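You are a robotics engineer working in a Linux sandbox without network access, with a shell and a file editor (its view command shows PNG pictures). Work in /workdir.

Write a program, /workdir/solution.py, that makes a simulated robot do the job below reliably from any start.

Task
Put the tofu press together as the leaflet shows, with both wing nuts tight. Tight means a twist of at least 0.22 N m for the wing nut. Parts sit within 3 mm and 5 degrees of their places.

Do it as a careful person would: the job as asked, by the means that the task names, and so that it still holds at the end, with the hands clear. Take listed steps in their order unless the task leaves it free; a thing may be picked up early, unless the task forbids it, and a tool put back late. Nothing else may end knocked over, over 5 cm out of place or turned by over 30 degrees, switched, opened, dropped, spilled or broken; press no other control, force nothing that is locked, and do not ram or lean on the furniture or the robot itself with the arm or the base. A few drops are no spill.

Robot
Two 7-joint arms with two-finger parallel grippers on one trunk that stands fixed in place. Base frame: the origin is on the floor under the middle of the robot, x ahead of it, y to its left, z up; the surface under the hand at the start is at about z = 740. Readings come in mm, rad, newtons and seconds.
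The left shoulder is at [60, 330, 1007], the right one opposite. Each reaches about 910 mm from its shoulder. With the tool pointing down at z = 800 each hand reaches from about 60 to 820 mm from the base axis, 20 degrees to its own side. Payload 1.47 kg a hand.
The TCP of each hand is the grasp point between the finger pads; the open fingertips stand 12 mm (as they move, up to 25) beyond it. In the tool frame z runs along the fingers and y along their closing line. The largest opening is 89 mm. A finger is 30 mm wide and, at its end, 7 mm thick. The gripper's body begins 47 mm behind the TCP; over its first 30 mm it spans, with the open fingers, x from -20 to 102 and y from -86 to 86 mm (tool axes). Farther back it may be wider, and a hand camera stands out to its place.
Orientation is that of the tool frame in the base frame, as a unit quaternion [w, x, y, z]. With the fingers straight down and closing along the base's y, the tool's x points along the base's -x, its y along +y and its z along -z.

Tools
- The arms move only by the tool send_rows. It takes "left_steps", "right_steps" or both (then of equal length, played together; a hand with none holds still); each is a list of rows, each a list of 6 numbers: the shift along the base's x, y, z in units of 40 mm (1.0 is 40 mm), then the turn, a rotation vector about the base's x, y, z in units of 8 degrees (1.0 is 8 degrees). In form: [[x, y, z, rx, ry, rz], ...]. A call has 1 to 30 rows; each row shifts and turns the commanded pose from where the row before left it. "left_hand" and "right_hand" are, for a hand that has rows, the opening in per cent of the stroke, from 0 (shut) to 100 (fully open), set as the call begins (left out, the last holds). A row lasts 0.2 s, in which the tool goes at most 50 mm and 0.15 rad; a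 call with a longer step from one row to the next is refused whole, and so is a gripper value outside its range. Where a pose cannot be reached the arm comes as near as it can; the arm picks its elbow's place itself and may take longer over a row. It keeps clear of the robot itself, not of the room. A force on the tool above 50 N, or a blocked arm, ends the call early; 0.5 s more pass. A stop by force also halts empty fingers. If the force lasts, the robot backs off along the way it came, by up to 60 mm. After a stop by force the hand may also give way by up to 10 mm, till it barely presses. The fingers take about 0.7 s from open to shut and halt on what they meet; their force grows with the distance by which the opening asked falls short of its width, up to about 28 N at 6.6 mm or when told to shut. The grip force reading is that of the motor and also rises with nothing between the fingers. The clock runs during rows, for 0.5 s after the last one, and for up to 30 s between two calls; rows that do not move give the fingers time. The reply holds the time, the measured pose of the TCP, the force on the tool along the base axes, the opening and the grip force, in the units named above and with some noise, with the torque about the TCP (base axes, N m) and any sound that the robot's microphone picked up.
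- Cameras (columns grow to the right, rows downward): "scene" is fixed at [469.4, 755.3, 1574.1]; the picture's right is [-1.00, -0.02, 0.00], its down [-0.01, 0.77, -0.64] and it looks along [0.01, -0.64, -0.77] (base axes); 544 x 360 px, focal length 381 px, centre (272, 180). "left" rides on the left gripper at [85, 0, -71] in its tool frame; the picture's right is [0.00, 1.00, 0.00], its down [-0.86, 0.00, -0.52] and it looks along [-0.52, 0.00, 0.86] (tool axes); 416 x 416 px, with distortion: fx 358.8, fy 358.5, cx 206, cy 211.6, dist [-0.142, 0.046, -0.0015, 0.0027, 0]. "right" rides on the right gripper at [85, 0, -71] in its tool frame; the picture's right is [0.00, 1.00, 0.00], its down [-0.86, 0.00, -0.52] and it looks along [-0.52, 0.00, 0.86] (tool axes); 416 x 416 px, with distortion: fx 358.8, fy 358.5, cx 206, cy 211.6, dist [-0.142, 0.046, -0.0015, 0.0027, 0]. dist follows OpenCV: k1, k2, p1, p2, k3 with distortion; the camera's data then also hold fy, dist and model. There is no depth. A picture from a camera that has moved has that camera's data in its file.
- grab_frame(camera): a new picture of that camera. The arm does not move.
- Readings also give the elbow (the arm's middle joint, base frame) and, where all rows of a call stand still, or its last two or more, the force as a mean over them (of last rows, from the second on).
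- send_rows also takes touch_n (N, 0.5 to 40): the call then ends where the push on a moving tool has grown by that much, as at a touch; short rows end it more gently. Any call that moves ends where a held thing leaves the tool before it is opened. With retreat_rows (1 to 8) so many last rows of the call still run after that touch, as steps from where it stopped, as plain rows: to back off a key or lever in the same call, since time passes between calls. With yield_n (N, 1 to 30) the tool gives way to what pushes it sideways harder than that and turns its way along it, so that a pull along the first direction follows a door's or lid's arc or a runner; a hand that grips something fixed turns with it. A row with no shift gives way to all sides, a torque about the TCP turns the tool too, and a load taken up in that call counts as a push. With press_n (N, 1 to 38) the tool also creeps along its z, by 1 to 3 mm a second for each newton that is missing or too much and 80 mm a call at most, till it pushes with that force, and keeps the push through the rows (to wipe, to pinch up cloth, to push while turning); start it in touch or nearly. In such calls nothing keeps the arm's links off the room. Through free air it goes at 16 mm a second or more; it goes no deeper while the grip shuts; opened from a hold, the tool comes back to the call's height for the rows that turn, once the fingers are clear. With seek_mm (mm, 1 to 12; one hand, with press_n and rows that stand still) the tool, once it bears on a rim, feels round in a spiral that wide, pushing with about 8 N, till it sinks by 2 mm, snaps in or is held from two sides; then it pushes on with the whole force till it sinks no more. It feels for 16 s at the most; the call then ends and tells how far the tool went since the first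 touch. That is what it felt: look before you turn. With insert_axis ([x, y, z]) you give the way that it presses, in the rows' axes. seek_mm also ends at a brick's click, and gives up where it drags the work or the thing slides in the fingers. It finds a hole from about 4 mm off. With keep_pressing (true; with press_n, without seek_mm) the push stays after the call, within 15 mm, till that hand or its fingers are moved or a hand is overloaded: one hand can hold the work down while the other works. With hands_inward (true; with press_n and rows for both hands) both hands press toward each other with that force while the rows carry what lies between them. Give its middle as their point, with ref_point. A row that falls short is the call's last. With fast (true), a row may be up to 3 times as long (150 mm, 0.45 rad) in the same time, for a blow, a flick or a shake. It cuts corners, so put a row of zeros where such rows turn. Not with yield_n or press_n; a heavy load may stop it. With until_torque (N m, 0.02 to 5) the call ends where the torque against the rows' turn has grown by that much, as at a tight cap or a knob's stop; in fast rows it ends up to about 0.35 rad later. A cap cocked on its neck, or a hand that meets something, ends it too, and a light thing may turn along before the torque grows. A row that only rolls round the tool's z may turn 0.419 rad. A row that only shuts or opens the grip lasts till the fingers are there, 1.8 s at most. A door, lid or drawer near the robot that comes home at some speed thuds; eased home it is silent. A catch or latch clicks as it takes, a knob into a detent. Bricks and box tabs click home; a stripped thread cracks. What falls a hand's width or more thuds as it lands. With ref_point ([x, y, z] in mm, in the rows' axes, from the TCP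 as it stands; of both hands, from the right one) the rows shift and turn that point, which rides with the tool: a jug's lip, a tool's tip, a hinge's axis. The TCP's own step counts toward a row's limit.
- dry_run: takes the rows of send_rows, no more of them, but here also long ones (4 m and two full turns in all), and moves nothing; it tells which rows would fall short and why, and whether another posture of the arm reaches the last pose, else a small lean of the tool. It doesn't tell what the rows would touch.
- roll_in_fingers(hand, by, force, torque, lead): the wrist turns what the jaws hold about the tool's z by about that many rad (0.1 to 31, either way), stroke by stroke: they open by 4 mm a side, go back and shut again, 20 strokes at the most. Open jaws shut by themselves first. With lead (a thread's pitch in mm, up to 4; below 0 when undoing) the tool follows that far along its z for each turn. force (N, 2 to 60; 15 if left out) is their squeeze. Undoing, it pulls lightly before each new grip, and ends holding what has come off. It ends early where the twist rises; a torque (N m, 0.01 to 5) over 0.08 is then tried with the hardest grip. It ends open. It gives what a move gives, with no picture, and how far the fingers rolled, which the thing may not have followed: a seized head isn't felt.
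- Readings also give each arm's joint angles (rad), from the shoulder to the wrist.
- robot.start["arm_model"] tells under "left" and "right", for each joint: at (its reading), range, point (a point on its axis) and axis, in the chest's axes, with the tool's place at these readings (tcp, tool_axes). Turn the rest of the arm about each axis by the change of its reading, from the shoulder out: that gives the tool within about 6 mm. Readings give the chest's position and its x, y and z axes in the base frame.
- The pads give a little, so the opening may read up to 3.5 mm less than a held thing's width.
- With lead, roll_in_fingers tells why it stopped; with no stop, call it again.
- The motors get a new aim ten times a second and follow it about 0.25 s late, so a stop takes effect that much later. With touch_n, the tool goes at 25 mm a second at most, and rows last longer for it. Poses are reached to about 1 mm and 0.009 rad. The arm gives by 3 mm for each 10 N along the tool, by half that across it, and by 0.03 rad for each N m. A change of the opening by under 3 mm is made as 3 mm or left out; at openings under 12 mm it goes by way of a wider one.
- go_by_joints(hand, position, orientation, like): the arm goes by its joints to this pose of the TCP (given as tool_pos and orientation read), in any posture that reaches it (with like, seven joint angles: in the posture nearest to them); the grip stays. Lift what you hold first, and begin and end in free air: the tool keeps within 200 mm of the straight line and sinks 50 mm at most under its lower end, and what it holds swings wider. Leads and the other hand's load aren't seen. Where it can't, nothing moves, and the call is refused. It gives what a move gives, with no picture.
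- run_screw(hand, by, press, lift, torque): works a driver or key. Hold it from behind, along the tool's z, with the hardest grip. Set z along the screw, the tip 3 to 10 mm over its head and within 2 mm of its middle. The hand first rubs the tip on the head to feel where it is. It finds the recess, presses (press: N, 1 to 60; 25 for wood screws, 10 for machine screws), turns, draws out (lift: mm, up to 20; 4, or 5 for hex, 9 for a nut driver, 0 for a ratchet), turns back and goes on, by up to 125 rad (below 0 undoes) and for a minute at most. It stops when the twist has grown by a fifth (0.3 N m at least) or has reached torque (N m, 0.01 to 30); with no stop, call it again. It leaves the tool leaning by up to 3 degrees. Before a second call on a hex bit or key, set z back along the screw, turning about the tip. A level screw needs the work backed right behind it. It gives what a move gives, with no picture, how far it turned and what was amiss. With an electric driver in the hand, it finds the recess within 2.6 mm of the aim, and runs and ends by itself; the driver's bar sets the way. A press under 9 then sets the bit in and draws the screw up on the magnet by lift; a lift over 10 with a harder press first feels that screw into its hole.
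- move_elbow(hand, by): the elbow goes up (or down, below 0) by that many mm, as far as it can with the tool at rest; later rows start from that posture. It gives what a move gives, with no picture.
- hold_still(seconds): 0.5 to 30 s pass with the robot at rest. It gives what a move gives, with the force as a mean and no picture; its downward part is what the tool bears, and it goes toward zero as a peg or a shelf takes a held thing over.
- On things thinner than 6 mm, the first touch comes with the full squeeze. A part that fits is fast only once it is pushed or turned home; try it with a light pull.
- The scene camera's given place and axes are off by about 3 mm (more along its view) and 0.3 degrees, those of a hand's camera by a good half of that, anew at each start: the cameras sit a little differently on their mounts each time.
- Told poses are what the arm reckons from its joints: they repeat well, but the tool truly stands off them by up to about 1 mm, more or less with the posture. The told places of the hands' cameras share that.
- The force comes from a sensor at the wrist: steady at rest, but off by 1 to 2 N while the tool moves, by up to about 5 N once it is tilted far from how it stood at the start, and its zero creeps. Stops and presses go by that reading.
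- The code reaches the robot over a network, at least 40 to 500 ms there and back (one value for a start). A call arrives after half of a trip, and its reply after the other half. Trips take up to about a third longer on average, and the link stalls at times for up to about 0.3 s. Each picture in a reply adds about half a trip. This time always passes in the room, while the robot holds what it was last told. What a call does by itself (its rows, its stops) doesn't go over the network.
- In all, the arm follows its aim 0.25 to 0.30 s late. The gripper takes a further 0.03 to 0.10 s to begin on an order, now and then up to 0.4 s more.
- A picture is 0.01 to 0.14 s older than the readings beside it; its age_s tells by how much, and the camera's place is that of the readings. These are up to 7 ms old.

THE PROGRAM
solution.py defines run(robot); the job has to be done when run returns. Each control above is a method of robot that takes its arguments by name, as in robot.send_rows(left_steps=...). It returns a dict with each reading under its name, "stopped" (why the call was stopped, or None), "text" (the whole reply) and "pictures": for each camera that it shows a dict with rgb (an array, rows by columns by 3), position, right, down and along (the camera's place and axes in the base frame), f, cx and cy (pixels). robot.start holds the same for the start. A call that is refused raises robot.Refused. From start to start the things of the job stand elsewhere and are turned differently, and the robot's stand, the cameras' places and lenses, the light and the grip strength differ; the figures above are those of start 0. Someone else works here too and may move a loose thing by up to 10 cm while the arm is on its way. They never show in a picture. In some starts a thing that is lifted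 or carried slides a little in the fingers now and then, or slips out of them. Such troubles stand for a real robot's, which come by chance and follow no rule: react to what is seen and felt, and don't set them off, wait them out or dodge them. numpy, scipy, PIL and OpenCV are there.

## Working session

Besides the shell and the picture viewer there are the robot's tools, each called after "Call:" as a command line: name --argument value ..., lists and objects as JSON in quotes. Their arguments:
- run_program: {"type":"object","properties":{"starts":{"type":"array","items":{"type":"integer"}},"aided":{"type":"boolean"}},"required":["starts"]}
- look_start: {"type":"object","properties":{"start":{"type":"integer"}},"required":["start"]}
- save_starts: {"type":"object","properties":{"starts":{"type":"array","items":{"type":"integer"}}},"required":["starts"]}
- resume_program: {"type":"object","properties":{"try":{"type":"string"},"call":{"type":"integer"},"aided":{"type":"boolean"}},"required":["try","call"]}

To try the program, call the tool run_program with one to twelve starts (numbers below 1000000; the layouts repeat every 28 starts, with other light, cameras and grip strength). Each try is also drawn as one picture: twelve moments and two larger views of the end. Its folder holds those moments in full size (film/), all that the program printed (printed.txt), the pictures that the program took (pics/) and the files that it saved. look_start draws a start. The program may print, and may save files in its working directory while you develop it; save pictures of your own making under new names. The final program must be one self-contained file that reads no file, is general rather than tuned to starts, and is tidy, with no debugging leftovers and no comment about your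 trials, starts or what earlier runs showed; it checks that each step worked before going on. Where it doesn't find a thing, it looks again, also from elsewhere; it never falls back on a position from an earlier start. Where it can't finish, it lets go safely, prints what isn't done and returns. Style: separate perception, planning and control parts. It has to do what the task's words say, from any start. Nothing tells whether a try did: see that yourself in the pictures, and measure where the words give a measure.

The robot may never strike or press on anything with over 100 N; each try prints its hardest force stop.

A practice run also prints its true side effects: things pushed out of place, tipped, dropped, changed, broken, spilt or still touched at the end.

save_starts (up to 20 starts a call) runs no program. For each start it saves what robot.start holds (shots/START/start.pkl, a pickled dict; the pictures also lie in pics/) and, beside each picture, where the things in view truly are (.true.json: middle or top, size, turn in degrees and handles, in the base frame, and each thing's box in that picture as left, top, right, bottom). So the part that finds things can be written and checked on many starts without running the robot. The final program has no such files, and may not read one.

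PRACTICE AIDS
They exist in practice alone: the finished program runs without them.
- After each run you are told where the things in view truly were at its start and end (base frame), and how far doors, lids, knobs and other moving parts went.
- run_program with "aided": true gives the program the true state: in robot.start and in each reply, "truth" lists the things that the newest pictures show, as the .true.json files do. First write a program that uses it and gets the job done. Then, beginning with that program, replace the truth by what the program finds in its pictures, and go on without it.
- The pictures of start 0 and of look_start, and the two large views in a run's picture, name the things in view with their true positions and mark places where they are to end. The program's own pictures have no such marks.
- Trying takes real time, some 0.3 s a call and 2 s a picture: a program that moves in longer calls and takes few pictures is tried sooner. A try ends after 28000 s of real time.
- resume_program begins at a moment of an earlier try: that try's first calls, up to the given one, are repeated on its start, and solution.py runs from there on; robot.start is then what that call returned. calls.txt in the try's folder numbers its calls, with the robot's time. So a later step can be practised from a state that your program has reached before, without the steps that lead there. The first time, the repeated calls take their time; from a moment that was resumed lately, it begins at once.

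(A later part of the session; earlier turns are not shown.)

```bash
cd /workdir && wc -l src/*.py
```

```text
    96 src/a_geom.py
   137 src/b_shapes.py
   178 src/c_models.py
   379 src/d_vision.py
    75 src/e_scene.py
   183 src/f_read.py
    86 src/k_kin.py
    72 src/m_plan.py
   396 src/n_grasp.py
   205 src/p_control.py
   207 src/q_observe.py
   355 src/r_job.py
  2369 total
```

```bash
cd /workdir && cat src/r_job.py
```

```text
class Insertion:
    """Brings the part that an arm holds from above its seat into it, by sight and by feel."""

    def __init__(self, plan, mover, observer):
        self.arm, self.seat, self.rise = plan.arm, plan.seat, plan.rise
        self.mover, self.observer, self.scene = mover, observer, mover.scene
        self.on_base = inv(self.scene.base) @ plan.goal

    @property
    def place(self):
        return self.scene.base @ self.on_base

    def tool_at(self, height, aside=(0, 0)):
        return shifted(self.place, [*aside, height]) @ inv(self.arm.in_hand)

    def left(self, point=(0, 0, 0)):
        """How far a point of the part still is above where it belongs."""
        self.arm.check_hold()
        return (apply(self.arm.tool @ self.arm.in_hand, point) - apply(self.place, point))[2]

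    def line_up(self):
        self.mover.travel(self.arm, self.tool_at(self.rise))
        if self.observer.align(self.arm):
            self.arm.settle(self.tool_at(self.rise), 2)
        for _ in range(3):
            if self.arm.settle(self.tool_at(self.seat.entry + 8), 1.5) and not self.observer.align(self.arm):
                break

    def lower(self, spiral):
        """Go straight down, at a few spots close together and then feeling round; tells whether the part went in."""
        arm, seat = self.arm, self.seat
        ends = apply(arm.in_hand, 0.8 * np.outer((1, -1), X) * seat.kind.corners[:, 0].max())
        for aside in ((0, 0), (0, 0), (0.8, 0), (-0.8, 0), (0, 0.8), (0, -0.8)):
            arm.settle(self.tool_at(seat.entry + 2, aside), 0.35, ends, 5)
            arm.feel(-(self.left() + 3) * Z, 4, 2)
            trace('   left', self.left(), offset(arm.tool @ arm.in_hand, self.place) * RD)  #DEV
            if self.left() < max(seat.entry - 3, seat.inside):
                break
        if self.left() > seat.inside:
            arm.send([STILL] * 3, press_n=9, seek_mm=spiral, insert_axis=[0, 0, -1])
            trace('   sought', self.left(), offset(arm.tool @ arm.in_hand, self.place) * RD, arm.read('ft_force'))  #DEV
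            arm.feel(1.5 * Z, 30)
            return self.left() < seat.inside + 1
        return True

    def lead_in(self):
        """Dip one corner of a long wall into its groove, slide it to the groove's end, and let the rest follow."""
        arm, place = self.arm, self.place
        end = -np.sign(arm.tool[:3, 0] @ place[:3, 0])
        side = np.sign((self.scene.base[:3, 3] - place[:3, 3]) @ place[:3, 1])
        corner, along, inward = np.array([100 * end, 5 * side, -34]), end * place[:3, 0], side * place[:3, 1]

        def tool_at(back, out, height, pitch, roll):
            R = turn(np.cross(Z, along), pitch) @ turn(np.cross(Z, inward), roll) @ place[:3, :3]
            spot = apply(place, corner) - back * along - out * inward + height * Z
            return pose(spot, R) @ pose(-corner) @ inv(arm.in_hand)

        def follow(*stances, force=12):
            tools = [tool_at(*stance) for stance in stances]
            for a, b in zip(tools, tools[1:]):
                arm.creep(offset(a, b), force, 0.7)
                show('follow')  #DEV

        def show(tag): trace('     ', tag, apply(inv(place) @ arm.tool @ arm.in_hand, corner) * [end, side, 1] - [100, 5, -34], logm((inv(place) @ arm.tool @ arm.in_hand)[:3, :3]) * [-side * 57.3, end * 57.3, 57.3], np.array(arm.read('ft_force')) @ np.array([along, inward, Z]).T, np.array(arm.read('ft_torque')) * 10)  #DEV
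        arm.settle(tool_at(4, 2.5, 20, 4, 5), 0.8, apply(arm.in_hand, [corner]))
        show('above')  #DEV
        arm.feel(-17 * Z, 2.5, 1.2)
        show('touch')  #DEV
        follow((4, 2.5, 7, 4, 5), (4, -1.5, 4, 4, 5), (4, 0, 3, 4, 0))
        if self.left(corner) > 5.5:
            return False
        arm.feel(7 * along, 2.5, 0.5)
        show('end')  #DEV
        follow((0, 0, 3, 4, 0), (-0.6, 0, 1, 1, 0))
        follow((0, 0, 1, 1, 0), (0, 0, -2, 0, 0), force=6)
        trace('   left', self.left(), offset(arm.tool @ arm.in_hand, self.place) * RD)  #DEV
        return self.left() < self.seat.inside

    def start_thread(self):
        """Turn a nut that bears on its rod; tells whether the thread then holds it against a light pull."""
        arm = self.arm
        arm.roll(-np.degrees(arm.joints[6] + 2.0), 10, press_n=4, until_torque=0.25)
        trace('   turned', self.left(), arm.read('ft_force'), arm.twist())  #DEV
        arm.send([np.r_[1.2 * Z, 0, 0, 0], STILL])
        holds = arm.feel(5 * Z, 3.5, 0.7)
        trace('   pulled', holds, self.left(), arm.read('ft_force'))  #DEV
        return holds and arm.holds()

    def attempt(self, spiral):
        """Tells whether the part has gone in."""
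        self.line_up()
        if self.seat.kind is LONG_WALL:
            return self.lead_in()
        return self.lower(spiral) and (self.seat.kind is not NUT or self.start_thread())


class Handler:
    """Takes parts, passes them from hand to hand, puts them on their seats and sets them down."""

    def __init__(self, mover, observer):
        self.mover, self.observer, self.scene = mover, observer, mover.scene

    def grasp(self, part, plan):
        """Go the last bit to a part and close the fingers on it."""
        arm, grip, name = plan.arm, plan.grip, part.kind.name
        tool = part.pose @ grip.first
        touched = not arm.settle(backed(tool, 38)) or arm.creep(offset(backed(tool, 38), tool), 5, 4)
        trace('   at part', offset(arm.tool, tool) * RD, touched)  #DEV
        if touched and gap(arm.tool, tool)[0] > 3:
            raise Trouble(f"the fingers met something short of the {name}")
        if touched:
            arm.feel(-1.0 * tool[:3, 2], 30)
        miss = apply(inv(arm.tool), tool[:3, 3]) * [1, 0, 1]
        arm.grip(0)
        trace('   gripped', arm.width, grip.width, arm.read('ft_force'))  #DEV
        if not (-4 < arm.width - grip.width < 3 if grip.firm else arm.width > 1.5):
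            raise Trouble(f"the fingers closed to {arm.width:.0f} mm on the {name}")
        arm.held, arm.in_hand, arm.held_width, part.held = part, shifted(inv(grip.hold), miss), arm.width, True

    def pick(self, part, plan):
        arm = plan.arm
        part.failed.append((arm, plan.grip.hold))
        self.mover.travel(arm, backed(part.pose @ plan.grip.first, STAND_OFF), width=plan.opening)
        self.observer.confirm(part, arm)
        part.inspected = False
        self.grasp(part, plan)
        stuck = arm.feel(20 * Z, 20, 4)
        arm.check_hold()
        if stuck:
            self.let_go(arm)
            raise Trouble(f"the {part.kind.name} does not come up")
        inject(self, arm)  #DEV

    def pass_over(self, part, plan):
        """Hold a part out with one hand and take it with the other."""
        giver, taker = plan.giver.arm, plan.arm
        self.mover.travel(giver, plan.giver.goal @ inv(giver.in_hand))
        self.observer.check_grasp(giver)
        giver.settle(plan.giver.goal @ inv(giver.in_hand), 2)
        part.failed.append((taker, plan.grip.hold))
        self.mover.travel(taker, backed(plan.giver.goal @ plan.grip.hold, STAND_OFF), True, plan.opening)
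        self.observer.confirm_held(giver, taker)
        self.grasp(part, plan)
        self.let_go(giver)
        part.held = True
        taker.check_hold()

    def let_go(self, arm, spare=10):
        """Open the fingers a little and draw them off the part."""
        part, arm.held = arm.held, None
        part.pose, part.held = arm.tool @ arm.in_hand, False
        arm.grip(arm.held_width + spare)
        arm.feel(-45 * arm.tool[:3, 2], 12, 5)

    def seat(self, plan):
        arm, part, insertion = plan.arm, plan.arm.held, Insertion(plan, self.mover, self.observer)
        for spiral in (1.5, 2.5, 3.5, 4):
            if insertion.attempt(spiral):
                break
            self.withdraw(arm)
        else:
            raise Trouble(f"the {part.kind.name} does not go in")
        self.let_go(arm)
        if part.kind is not NUT:
            part.pose = insertion.place
        if not self.observer.is_seated(part, plan.seat, arm):
            self.observer.relocate(part)
            raise Trouble(f"the {part.kind.name} is not on its seat")

    def set_down(self, plan):
        arm, part = plan.arm, plan.arm.held
        self.mover.travel(arm, raised(plan.goal, plan.rise) @ inv(arm.in_hand))
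        if arm.feel(-(plan.rise + 8) * Z, 4):
            arm.feel(0.7 * Z, 30)
        self.let_go(arm, 10 if plan.grip.firm else max(10, 52 - arm.held_width))
        self.observer.relocate(part)

    def withdraw(self, arm):
        """Draw the hand out into the open: upward with a part, else back along the fingers."""
        for _ in range(5):
            if self.mover.obstacles(arm, beside=True).clearance(arm.shape(), [arm.tool])[0] > 12:
                return
            arm.feel(18 * (Z if arm.held else -arm.tool[:3, 2]), 20, 5)

    def recover(self):
        """Free the hands after a step that went wrong, and find what they have lost."""
        lost = []
        for arm in self.mover.arms:
            arm.send([STILL] * 3)
            if arm.held and not arm.holds():
                lost.append((arm.held, arm.tool[:3, 3]))
                arm.held = None
            if not arm.held:
                if arm.read("finger_force") > 5 and arm.width > 1.5:
                    arm.grip(arm.width + 10)
                self.withdraw(arm)
        for arm in self.mover.arms:
            if arm.held:
                self.withdraw(arm)
                self.set_down(plan_putting_back(self.scene, arm, self.mover.obstacles(arm)))
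        for part, spot in lost:
            if part.held:
                self.observer.relocate(part, spot)
        if self.observer.press_in_doubt:
            self.observer.find_press()


class Screwer:
    """Turns a nut by the tips of its wings, half a turn at a stroke."""

    TIGHT, OPENING = 0.33, 58   # N m, with room to spare over the 0.22 asked for; mm

    def __init__(self, mover, observer):
        self.mover, self.observer, self.scene = mover, observer, mover.scene

    def approach(self, nut):
        arm, tool = plan_turning(nut.pose, self.mover.arms, self.scene.obstacles([nut]))
        hold = inv(nut.pose) @ tool
        self.mover.travel(arm, backed(tool, 25), width=self.OPENING)
        if not self.observer.is_seated(nut, nut.seat, arm):
            raise Trouble("the wing nut is not on its rod")
        self.mover.travel(arm, backed(nut.pose @ hold, 25), width=self.OPENING)
        if not arm.settle(nut.pose @ hold, 0.4, tries=6):
            raise Trouble("the fingers met something at the wing nut")
        return arm

    def snug(self, arm, zero):
        """Go on in small steps; gives how far they went and whether the nut is tight."""
        for steps in range(1, 16):
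            arm.roll(-2, 3)
            trace('      twist', arm.twist() - zero)  #DEV
            if arm.twist() - zero > self.TIGHT:
                return 2 * steps, True
        return 2 * steps, False

    def turn(self, nut, degrees, per_row):
        """Turn a nut down by so much, or until it is tight; gives how far it went and whether it is."""
        arm, done, tight = self.approach(nut), 0, False
        while done < degrees - 1 and not tight:
            if arm.joints[6] < -0.9:
                arm.roll(180, 20)
            zero = arm.twist()
            arm.grip(0)
            if not 37 < arm.width < 45:
                raise Trouble("the fingers missed the wings")
            stroke = min(180, degrees - done, np.degrees(arm.joints[6] + 2.0))
            went, stopped = arm.roll(-stroke, per_row, until_torque=0.13)
            more, tight = self.snug(arm, zero) if stopped else (0, False)
            trace('   stroke', went, stopped, more, tight, arm.read('ft_force'), arm.twist(), arm.width)  #DEV
            done, sunk = done + more - went, THREAD_PITCH * (more - went) / 360
            nut.on_base = raised(nut.on_base, -sunk) @ pose(R=turn(Z, went - more))
            arm.send([np.r_[-sunk * Z, 0, 0, 0], STILL, STILL], self.OPENING)
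        self.scene.move_base(self.scene.base)
        arm.feel(25 * Z, 12, 5)
        return done, tight


# ======================================================================================
# The job.
# ======================================================================================
class Job:
    ATTEMPTS = 10

    def __init__(self, robot):
        self.scene = Scene()
        self.mover = Mover(robot, self.scene)
        self.observer = Observer(self.mover)
        self.handler = Handler(self.mover, self.observer)
        self.screwer = Screwer(self.mover, self.observer)
        self.tight = False

    def persist(self, step, *arguments):
        """Repeat a step until it tells that it is done, getting out of trouble in between."""
        troubled = False
        for _ in range(self.ATTEMPTS):
            try:
                if troubled:
                    self.handler.recover()
                troubled = False
                checkpoint(self)  #DEV
                if step(*arguments):
                    return
            except Trouble as trouble:
                print(f"Trying again: {trouble}.")
                trace('TROUBLE', trouble)  #DEV
                troubled = True
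        raise Trouble("a step failed again and again")

    def bring(self, kind):
        """Bring a part of this kind to a seat, or at least nearer to it."""
        if not self.scene.loose(kind):
            self.observer.hunt(kind)
        for part in self.scene.loose(kind):
            if kind.small and not part.inspected:
                self.observer.inspect(part)
        plan, part = plan_next(self.scene, kind, self.mover.arms, self.mover.obstacles_without)
        trace(kind.name, 'SEAT' if plan.seat else 'DOWN', plan.arm.side, 'cost', plan.cost, part.pose[:3, 3], 'tilt', angle(part.pose[:3, 2], Z), 'lean', angle((part.pose @ plan.grip.first)[:3, 2], -Z), angle((plan.goal @ plan.grip.hold)[:3, 2], -Z), 'w', plan.grip.width, 'skew', plan.grip.skew, 'firm', plan.grip.firm, 'to', plan.goal[:3, 3], angle(plan.goal[:3, 2], Z))  #DEV
        self.handler.pick(part, plan.giver or plan)
        if plan.giver:
            trace('   PASS at', plan.giver.goal[:3, 3], 'giver cost', plan.giver.cost, 'leans', angle((plan.giver.goal @ plan.giver.grip.hold)[:3, 2], -Z), angle((plan.giver.goal @ plan.grip.hold)[:3, 2], -Z))  #DEV
            self.handler.pass_over(part, plan)
        if plan.seat:
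            self.handler.seat(plan)
        else:
            self.handler.set_down(plan)
        return bool(plan.seat)

    def run_down(self, nut):
        """Spin a nut down to just above its washer; further alone, it would tip the bar."""
        above = nut.on_base[2, 3] - nut.seat.pose[2, 3] - 1.2
        return above < 0.3 or self.screwer.turn(nut, 360 * above / THREAD_PITCH, 20)

    def tighten(self):
        """Tighten the nuts by turns, until one is found still tight after the other was made so."""
        other_tight = False
        for nut in [part for part in self.scene.seated() if part.kind is NUT][::-1] * 12:
            turned, tight = self.screwer.turn(nut, 180, 5)
            self.tight, other_tight = tight and other_tight and turned < 30, tight
            if self.tight:
                break
        return self.tight

    def do(self):
        self.persist(self.observer.survey)
        for kind in dict.fromkeys(seat.kind for seat in SEATS):
            while self.scene.free_seats(kind):
                self.persist(self.bring, kind)
                if kind is NUT:
                    self.persist(self.run_down, max(self.scene.seated(), key=lambda part: part.pose[2, 3]))
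        self.persist(self.tighten)
        for part in self.observer.misplaced():
            print(f"Not done: a {part.kind.name} seems to be off its place.")

    def leave(self):
        """Let go of everything and take the hands out of the way."""
        for step in [self.handler.recover] + [functools.partial(self.mover.park, arm) for arm in self.mover.arms]:
            try:
                step()
            except Trouble as trouble:
                print(f"While leaving: {trouble}.")

    def undone(self):
        empty = [seat.kind.name for seat in SEATS if seat in self.scene.free_seats(seat.kind)]
        return [f"a {name} is not in place" for name in empty] + ["the wing nuts are not tight"] * (not self.tight)


def run(robot):
    job = Job(robot)
    restore(job)  #DEV
    try:
        job.do()
    except Trouble as trouble:
        print(f"Giving up: {trouble}.")
    job.leave()
    print("Not done: " + "; ".join(job.undone()) + "." if job.undone() else "The press is together and tight.")
```

```bash
cd /workdir && cat src/q_observe.py src/f_read.py
```

```text
class Observer:
    """Takes the cameras where they are needed to keep the scene up to date."""

    SEARCH_ORDER = [BAR, PLATE, LONG_WALL, LID, SHORT_WALL, WASHER, NUT]

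    def __init__(self, mover):
        self.mover, self.scene, self.press_in_doubt = mover, mover.scene, False

    def views_of(self, target, distance, count, arms=None, probes=None):
        views = []
        for _ in range(count):
            views.append(self.mover.view(target, distance, arms, views, probes))
        return views

    def table_frame(self):
        """A frame on the mat under the base: y along the base and to the left, x away from the robot."""
        along = self.scene.base[:3, 0] * np.sign(self.scene.base[1, 0])
        return pose(self.scene.base[:3, 3] - BASE_THICKNESS * Z, np.array([np.cross(along, Z), along, Z]).T)

    def find_base(self, views):
        """Search for the base, bare or with parts on it, in more and more views."""
        scene, area = self.scene, ((250, -400), (850, 450))
        for spot in ((520, 50), (520, -150), (520, 250), (660, 50), (420, 50)):
            views.append(self.mover.view(np.r_[spot, scene.table_z + 20], 450, earlier=views[2:]))
            search = Search(BASE, views, scene.things([BASE, *scene.seated()]), scene.ground(with_press=False),
                            covered_by={part.kind.shape.colour for part in scene.seated()} - {"dark"})
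            if scene.seated():
                guesses = search.guesses(search.spots(*area), 8)
                if read_press(scene, views, starts=[BASE.nearest(search.climb(T), scene.base) for T in guesses]):
                    return
                continue
            fits = search.run(*area)
            trace('base', *[(f.pose[:3, 3], f.quality, f.purity, f.count) for f in fits[:1]])  #DEV
            if fits and fits[0].quality > 0.3:
                found = fits[0].pose if scene.base is None else BASE.nearest(fits[0].pose, scene.base)
                return scene.move_base(level_pose(found, found[2, 3]))
        raise Trouble("the base is nowhere to be seen")

    def survey(self):
        """Find the base, the mat, the leaflet and the parts, and calibrate both cameras on the way."""
        scene, mover = self.scene, self.mover
        if RESUMED: return True  #DEV
        self.find_base([View(arm.lens, mover.link.robot.start["pictures"][arm.side], arm.tool, arm.width)
                        for arm in mover.arms])
        frame = self.table_frame()
        scene.unexplored = [(Shape().box([-260, -600, 0], [260, 600, 96]).box([220, -600, 0], [600, 600, 256]), frame)]
        zones, middle, own = [], [], []
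        for arm in mover.arms[::-1]:
            end = apply(frame, 300 * np.sign(arm.home[1, 3]) * Y)
            middle += self.views_of(frame[:3, 3], 335, 3, [arm])
            scene.base = calibrate(scene, middle[-3:]).pose
            zones.append((self.views_of(end, 400, 3, [arm]), end, 260))
            own.append(middle[-3:] + zones[-1][0])
        scene.table_z, views = scene.base[2, 3] - BASE_TOP, own[0] + own[1]
        read_mat(scene, views)
        read_leaflet(scene, views)
        read_parts(scene, zones + [(middle, frame[:3, 3], 260)], self.SEARCH_ORDER)
        bases = [calibrate(scene, some).pose for some in own]
        trace('bases', bases[0][:3, 3], bases[1][:3, 3], [a.lens.error * RD for a in mover.arms])  #DEV
        scene.base = nudged(bases[0], offset(*bases) / 2)
        scene.table_z = scene.base[2, 3] - BASE_TOP
        scene.mat[2, 3] = scene.table_z + MAT_THICKNESS
        for part in scene.parts:
            part.pose = refit(scene, part, showing(views, part) or views).pose
        read_racks(scene)
        scene.unexplored = []
        return True

    def review(self, near, distance=330, wanted=None, guess=None):
        """Look round a place: forget the loose parts that are gone, find new ones, and try harder for a wanted kind."""
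        scene = self.scene
        near = np.r_[near[:2], scene.table_z + MAT_THICKNESS]
        views = self.views_of(near, distance, 3)
        for part in [p for p in scene.parts if not (p.seat or p.held) and len(showing(views, p)) > 1]:
            fit = refit(scene, part, showing(views, part))
            trace('   review', part.kind.name, part.pose[:3, 3].round(), 'q %.2f p %.2f n %d' % (fit.quality, fit.purity, fit.count))  #DEV
            if believable(part.kind, fit) and fit.count > 120:
                part.pose = fit.pose
            elif fit.count > 80 and fit.quality < 0.4 and not believable(part.kind, fit):
                scene.parts.remove(part)
        before, zones = scene.missing(wanted), [(views, near, 0.6 * distance)]
        if guess:
            fit = refit(scene, guess, views)
            trace('   guess', guess.kind.name, fit.pose[:3, 3].round(), 'q %.2f p %.2f n %d' % (fit.quality, fit.purity, fit.count))  #DEV
            if believable(wanted, fit) and fit.quality > 0.65 and scene.has_room(wanted, fit.pose):
                scene.parts.append(Part(wanted, fit.pose))
        read_parts(scene, zones, self.SEARCH_ORDER)
        if scene.missing(wanted) == before:
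            read_parts(scene, zones, [wanted], askew=True)
        sketch('review', views, [(p.kind.shape, p.pose) for p in scene.parts if not p.held])  #DEV
        return scene.missing(wanted) < before

    def hunt(self, kind):
        """Look all over the table until a loose part of this kind turns up."""
        frame = self.table_frame()
        for distance in (380, 290):
            for spot in itertools.product((-110, 110), (0, -200, 200, -400, 400)):
                if self.review(apply(frame, [*spot, 0]), distance, kind):
                    return
        raise Trouble(f"no {kind.name} is to be seen")

    def relocate(self, part, *spots):
        """Find a part anew that was let go or lost: round where it last was, else round these spots."""
        known = list(self.scene.parts)
        self.scene.parts.remove(part)
        for spot in (part.pose[:3, 3], *spots):
            if self.review(spot, wanted=part.kind, guess=part):
                break
        for found in self.scene.loose(part.kind):
            if found not in known and gap(found.pose, part.pose)[0] < 10:
                found.failed = part.failed

    def inspect(self, part):
        """Make out from close by how a small part lies."""
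        scene, kind, at = self.scene, part.kind, part.pose[:3, 3]
        views = self.views_of(at, 190, 3, probes=apply(part.pose, kind.corners[::5]))
        search = Search(kind, views, scene.things([part]), scene.ground())
        fits = [refit(scene, part, views)]
        fits += [refit(scene, part, views, fit.pose) for fit in search.run(at[:2] - 15, at[:2] + 15, 8)[:3]]
        best = max(fits, key=lambda fit: fit.quality)
        trace('   inspect', kind.name, best.pose[:3, 3], [(round(angle(f.pose[:3, 2], Z)), f.quality, f.purity) for f in fits])  #DEV
        sketch('inspect', views, [(kind.shape, best.pose)])  #DEV
        if not believable(kind, best):
            self.relocate(part)
            raise Trouble(f"the {kind.name} is not where it was")
        part.pose, part.inspected = best.pose, True

    def confirm(self, part, arm):
        """See the part once more from where the hand sets out to take it."""
        view = arm.look()
        fit = refit(self.scene, part, [view], reaches=(10, 6, 4, 2.5, 1.5))
        distance, spin = gap(part.pose, fit.pose)
        trace('   confirm', offset(part.pose, fit.pose) * RD, 'q %.2f p %.2f n %d' % (fit.quality, fit.purity, fit.count))  #DEV
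        sketch('confirm', [view], [(part.kind.shape, fit.pose)])  #DEV
        if fit.quality < 0.3 or fit.purity < 0.1:
            self.relocate(part)
            raise Trouble(f"the {part.kind.name} is not where it was")
        part.pose = fit.pose
        if distance > 5 or spin > 8:
            part.inspected = False
            raise Trouble(f"the {part.kind.name} lies otherwise than it did")

    def check_grasp(self, arm):
        """See how a part sits in the fingers; gives the view, and whether the part has slid."""
        view, before = arm.look(), arm.in_hand
        arm.in_hand = inv(arm.tool) @ read_grasp(view, arm.held.kind, arm.tool @ before).pose
        distance, spin = gap(before, arm.in_hand)
        return view, distance > 2 or spin > 2.5

    def confirm_held(self, giver, taker):
        """See a part that one hand holds out from where the other sets out to take it."""
        part, views = giver.held, [taker.look(), giver.look()]
        fit = Fit(part.kind.shape, giver.tool @ giver.in_hand, doubt(2.5, 1.5))
        adjust([fit], views, [view.fingers for view in views], (10, 6, 4, 2.5, 1.5), np.array([0.01, 1.0]))
        trace('   held out', offset(fit.guess, fit.pose) * RD, 'q %.2f n %d' % (fit.quality, fit.count))  #DEV
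        sketch('pass', views, [(part.kind.shape, fit.pose)])  #DEV
        if fit.quality < 0.3:
            raise Trouble(f"the {part.kind.name} is not held as it should be")
        part.pose = fit.pose

    def align(self, arm):
        """See in one picture how a part sits in the fingers and where the press is; tells whether the part has slid."""
        view, slid = self.check_grasp(arm)
        held = [(arm.held.kind.shape, arm.tool @ arm.in_hand)]
        self.press_in_doubt = not read_press(self.scene, [view], held)
        sketch('align', [view], held + [(BASE.shape, self.scene.base)] + [(p.kind.shape, p.pose) for p in self.scene.seated()])  #DEV
        if self.press_in_doubt:
            raise Trouble("the press is not where it was")
        return slid

    def find_press(self):
        """See the press from two sides, and search for it if it has gone."""
        views = self.views_of(self.scene.base[:3, 3], 330, 2)
        if not read_press(self.scene, views):
            self.find_base(views)
            read_press(self.scene, self.views_of(self.scene.base[:3, 3], 330, 2))
        self.press_in_doubt = False

    def is_seated(self, part, seat, arm):
        """Whether a part shows on its seat, from where the arm is and from other sides as need be."""
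        scene, views = self.scene, [arm.look()]
        for count in range(1 if part.kind.small else 2, 4):
            while len(views) < count:
                views.append(self.mover.view(part.pose[:3, 3], 240, [arm], views))
            read_press(scene, views, apart=part)
            fit = read_seated(scene, part, views)
            trace('   seated? q', fit.quality, fit.count, offset(seat.pose, inv(scene.base) @ part.kind.nearest(fit.pose, scene.base @ seat.pose)) * RD)  #DEV
            sketch('seated', views, [(part.kind.shape, fit.pose), (BASE.shape, scene.base)] + [(p.kind.shape, p.pose) for p in self.scene.seated() if p is not part])  #DEV
            if fit.quality > 0.3 and sits_well(scene, part.kind, seat, fit.pose):
                part.seat, part.on_base = seat, seat.pose
                if part.kind is NUT:
                    found = inv(scene.base) @ fit.pose
                    part.on_base = pose([*seat.pose[:2, 3], found[2, 3]], turn(Z, heading(found)))
                scene.move_base(scene.base)
                return True
        part.seat, part.pose = None, fit.pose
        return False

    def misplaced(self):
        """The parts that a last look round the press shows off their seats."""
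        scene = self.scene
        views = self.views_of(raised(scene.base, 60)[:3, 3], 300, 4)
        read_press(scene, views)
        fits = {part: read_seated(scene, part, views) for part in scene.seated()}
        for p, f in fits.items(): trace('   end', p.kind.name, f.quality, f.count, offset(p.seat.pose, inv(scene.base) @ p.kind.nearest(f.pose, scene.base @ p.seat.pose)) * RD)  #DEV
        return [part for part, fit in fits.items()
                if fit.count > 100 and (fit.quality < 0.15 or not sits_well(scene, part.kind, part.seat, fit.pose))]
PLANE_STEP = 4.0


def plane_map(views, material, height):
    """How much each cell of a level plane looks like this material, and the cells' places."""
    cells = np.stack(np.meshgrid(np.arange(100, 1200, PLANE_STEP), np.arange(-800, 800, PLANE_STEP)), -1)
    points = np.dstack([cells, np.full(cells.shape[:2], height)])
    total, count = 0, 0
    for view in views:
        seen = view.at(view.lens.valid & ~view.outline([view.fingers], 3), points)
        total, count = total + seen * (view.at(view.share(material), points) / 255), count + seen
    return total / np.maximum(count, 1), cells


def largest_patch(mask):
    labels, count = ndimage.label(mask)
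    return labels == 1 + np.argmax(np.bincount(labels.ravel())[1:]) if count else mask


def level_pose(T, z):
    return pose([*T[:2, 3], z], turn(Z, heading(T)))


def read_mat(scene, views):
    share, cells = plane_map(views, "mat", scene.table_z + MAT_THICKNESS)
    patch = largest_patch(ndimage.binary_closing(ndimage.binary_opening(share > 0.4, iterations=2), iterations=4))
    centre, sides, yaw = cv2.minAreaRect(cells[patch].astype(np.float32))
    guess = pose([*centre, scene.table_z + MAT_THICKNESS], turn(Z, yaw + 90 * (sides[1] > sides[0])))
    fit = adjust([Fit(MAT, guess, doubt((20, 20, 0.1), (0.01, 0.01, 3)))], views, scene.things(), (14, 8, 5, 3, 2))
    scene.mat = level_pose(fit.pose, guess[2, 3])


def read_leaflet(scene, views):
    """Wall off the leaflet: a large white patch beyond the mat, which leans back from its foot."""
    share, cells = plane_map(views, "white", scene.table_z)
    local = apply(inv(scene.mat), np.dstack([cells, 0 * share]))
    beyond = (np.abs(local[..., :2]) > np.add(MAT_HALF, 15)).any(2) & (cells[..., 0] > scene.mat[0, 3])
    printed = share + plane_map(views, "dark", scene.table_z)[0] * ndimage.binary_dilation(share > 0.7, iterations=8)
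    patch = largest_patch(ndimage.binary_opening(beyond & (printed > 0.55), iterations=4))
    if patch.sum() * PLANE_STEP ** 2 < 4000:
        return
    hull = cv2.approxPolyDP(cv2.convexHull(cells[patch].astype(np.float32)), 5, True)[:, 0].astype(float)
    sides = np.roll(hull, -1, 0) - hull
    middles = hull + sides / 2
    foot = np.argmax(-sides[:, 1] * np.exp((hull[:, 0].min() - middles[:, 0]) / 60))
    frame = pose([*middles[foot], scene.table_z], turn(Z, 90 + np.degrees(np.arctan2(*sides[foot, ::-1]))))
    half = max(np.linalg.norm(sides[foot]) / 2 + 40, 210)
    scene.walls.append((Shape().box([-3, -half, 0], [200, half, LEAFLET_HEIGHT]), frame @ pose(R=turn(Y, 20))))


def resting(kind, T, ground):
    """A belief in the pose of a part that lies near T: level and on the ground if it seems so."""
    up = np.argmax(np.abs(T[2, :3]))
    axis = T[:3, up] * np.sign(T[2, up])
    flat = angle(axis, Z) < (9 if kind.small else 4) and (up == 2 or not kind.small)
    guess = pose(T[:3, 3], swing(axis, Z) @ T[:3, :3]) if flat else T
    points = apply(guess, kind.skin)
    drop = (points[:, 2] - ground(points[:, :2])).min()
    if abs(drop) > 4:
        return T, doubt(4, 6)
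    return raised(guess, -drop), doubt((4, 4, 0.3), (0.3, 0.3, 8)) if flat else doubt((4, 4, 1), 8)


def showing(views, part):
    return [view for view in views if view.at(view.lens.valid, part.pose[:3, 3])]


def refit(scene, part, views, start=None, reaches=(7, 4, 2.5, 1.5)):
    """Fit a loose part anew, from where it was last seen or from another start."""
    known, ground, slack = scene.things([part]) + scene.floor(), scene.ground(), 0.4 if len(views) > 1 else 0.01
    fit = Fit(part.kind.shape, *resting(part.kind, part.pose if start is None else start, ground))
    adjust([fit], views, known, reaches[:-1], slack)
    fit = Fit(part.kind.shape, *resting(part.kind, fit.pose, ground), start=fit.pose)
    adjust([fit], views, known, reaches[-2:], slack)
    fit.purity = Search(part.kind, views, scene.things([part]), ground).purity(fit.pose)
    return fit


def believable(kind, fit):
    quality, purity = {NUT: (0.4, 0.15), WASHER: (0.45, 0.4)}.get(kind, (0.58, 0.5))
    return fit.quality > quality and fit.purity > purity and fit.count > 50


def candidates(scene, kind, askew, views, middle, reach):
    """Fits of a kind's shape near a middle that are believable and keep out of the known things."""
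    known, ground, fits = scene.things() + scene.walls, scene.ground(), []
    for perch in (0, 9, 18) if askew else kind.perches:
        search = Search(kind, views, known, lambda spots: ground(spots) + perch, askew)
        fits += [fit for fit in search.run(middle[:2] - reach, middle[:2] + reach, 10) if believable(kind, fit)]
    return fits


def read_parts(scene, zones, kinds, askew=False):
    """Search zones (views, middle, reach) for the parts of these kinds that are not yet known."""
    count = None
    while count != len(scene.parts):
        count = len(scene.parts)
        for kind in filter(scene.missing, kinds):
            fits = [(fit, zone[0]) for zone in zones for fit in candidates(scene, kind, askew, *zone)]
            for fit, views in sorted(fits, key=lambda pair: -pair[0].quality * pair[0].purity ** 0.3):
                if scene.missing(kind) and scene.has_room(kind, fit.pose):
                    fit.purity = Search(kind, views, scene.things() + scene.walls, None).purity(fit.pose)
                    trace('   found', kind.name, fit.pose[:3, 3].round(), 'q %.2f p %.2f n %d' % (fit.quality, fit.purity, fit.count))  #DEV
                    if believable(kind, fit):
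                        scene.parts.append(Part(kind, fit.pose))


def read_racks(scene):
    """Parts that lie as they are handed out stand in racks, which stay behind."""
    for part in scene.parts:
        if part.kind in (PLATE, LONG_WALL, SHORT_WALL) and abs(part.pose[2, 2]) > 0.99:
            scene.racks.append((rack_shape(part.kind), level_pose(part.pose, part.pose[2, 3])))


def calibrate(scene, views):
    """Find how a camera sits on its tool, and the base's place, from views of things at rest."""
    base = Fit(BASE.shape, scene.base, doubt((5, 5, 3), (0.05, 0.05, 2)))
    large = [p for p in scene.parts if not p.kind.small]
    adjust([base] + [Fit(p.kind.shape, p.pose, doubt(3, 2)) for p in large], views,
           scene.things([BASE] + large), (8, 6, 4, 3, 2, 1.5), calibrate=True)
    for view in views:
        view.place()
    return base


def fit_press(scene, views, start, held, apart):
    """How well the base with all that sits on it, but for one part, fits near a start; and where."""
    base = Fit(BASE.shape, level_pose(start, scene.table_z + BASE_TOP), doubt((3, 3, 0.7), (0.15, 0.15, 1)))
    seated = [part for part in scene.seated() if part is not apart]
    fits = [base] + [Fit(part.kind.shape, base.guess @ part.on_base, doubt(0.5, 0.4), carrier=base) for part in seated]
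    adjust(fits, views, scene.things([BASE, *seated]) + list(held), (9, 6, 4, 2.5, 1.5), 0.4 if len(views) > 1 else 0.01)
    return sum(fit.quality * fit.count for fit in fits) / (10 + sum(fit.count for fit in fits)), base.pose


def read_press(scene, views, held=(), apart=None, starts=None):
    """Find the press near where it was, or near one of some starts; tells whether the views bear it out."""
    quality, found = fit_press(scene, views, scene.base, held, apart)
    if quality < 0.55:
        starts = starts or [nudged(found, np.r_[x, y, 0, 0, 0, np.radians(yaw)])
                            for x, y, yaw in itertools.product((0, 6, -6), (0, 6, -6), (0, 2.5, -2.5))]
        better = max((fit_press(scene, views, start, held, apart) for start in starts), key=lambda fit: fit[0])
        quality, found = better if better[0] > quality + 0.06 else (quality, found)
    trace('   press q', quality, offset(scene.base, found) * RD)  #DEV
    if quality > 0.4:
        scene.move_base(found)
    return quality > 0.4


def read_grasp(view, kind, expected):
    """Fit a held part near its expected pose, unless it plainly has slid in the fingers."""
    R, pads = view.tool[:3, :3], apply(view.tool, 12 * Z)
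    firm = Fit(kind.shape, expected, doubt((1, 0.25, 0.4), (0.3, 0.7, 0.4), R))
    adjust([firm], [view], [], (6, 3, 2, 1.5), 0.01)
    loose = doubt((4, 0.25, 4), (0.4, 6, 10 if kind.small else 0.4), R)
    starts = [pose(pads + R @ [aside, 0, down], turn(R[:, 1], tip)) @ pose(-pads) @ expected
              for aside, down, tip in itertools.product((0, 4, -4), (0, 5), (0, 6, -6, 14, -14))]
    slid = max((adjust([Fit(kind.shape, T, loose)], [view], [], (9, 5, 3, 2, 1.5), 0.01) for T in starts),
               key=lambda fit: fit.quality * min(fit.count, firm.count))
    trace('   held q', firm.quality, firm.count, offset(inv(view.tool) @ expected, inv(view.tool) @ firm.pose) * RD, 'slid', slid.quality, offset(inv(view.tool) @ expected, inv(view.tool) @ slid.pose) * RD)  #DEV
    return slid if slid.quality > firm.quality + 0.08 else firm


def read_seated(scene, part, views):
    """Fit a part that was put on the press: a nut may be turned otherwise, another part may be hung up."""
    kind, known = part.kind, scene.things([part])
    if kind is NUT:
        starts = [part.pose @ pose(R=turn(Z, yaw)) for yaw in (0, 20, -20)]
    else:
        starts = [raised(part.pose, up) @ pose(R=expm(tip / kind.radius * Y))
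                  for up, tip in ((0, 0), (4, 0), (4, 4), (4, -4))]
    belief, slack = doubt((1.5, 1.5, 1), (1.2, 1.2, 10 if kind is NUT else 2)), 0.4 if len(views) > 1 else 0.01
    fits = [adjust([Fit(kind.shape, start, belief)], views, known, slack=slack) for start in starts]
    return max(fits, key=lambda fit: fit.quality + 0.04 * (fit is fits[0]))


def sits_well(scene, kind, seat, T):
    """Whether a part at T is on its seat; a nut may still be anywhere along its rod."""
    place = scene.base @ seat.pose
    if kind is NUT:
        return np.linalg.norm(T[:2, 3] - place[:2, 3]) < 2.5 and T[2, 3] - place[2, 3] < 11 and angle(T[:3, 2], Z) < 8
    T = kind.nearest(T, place)
    distance, spin = gap(T, place)
    return distance < 2.7 and spin < 4.5 and np.abs(apply(T - place, kind.corners)[:, 2]).max() < 3
```

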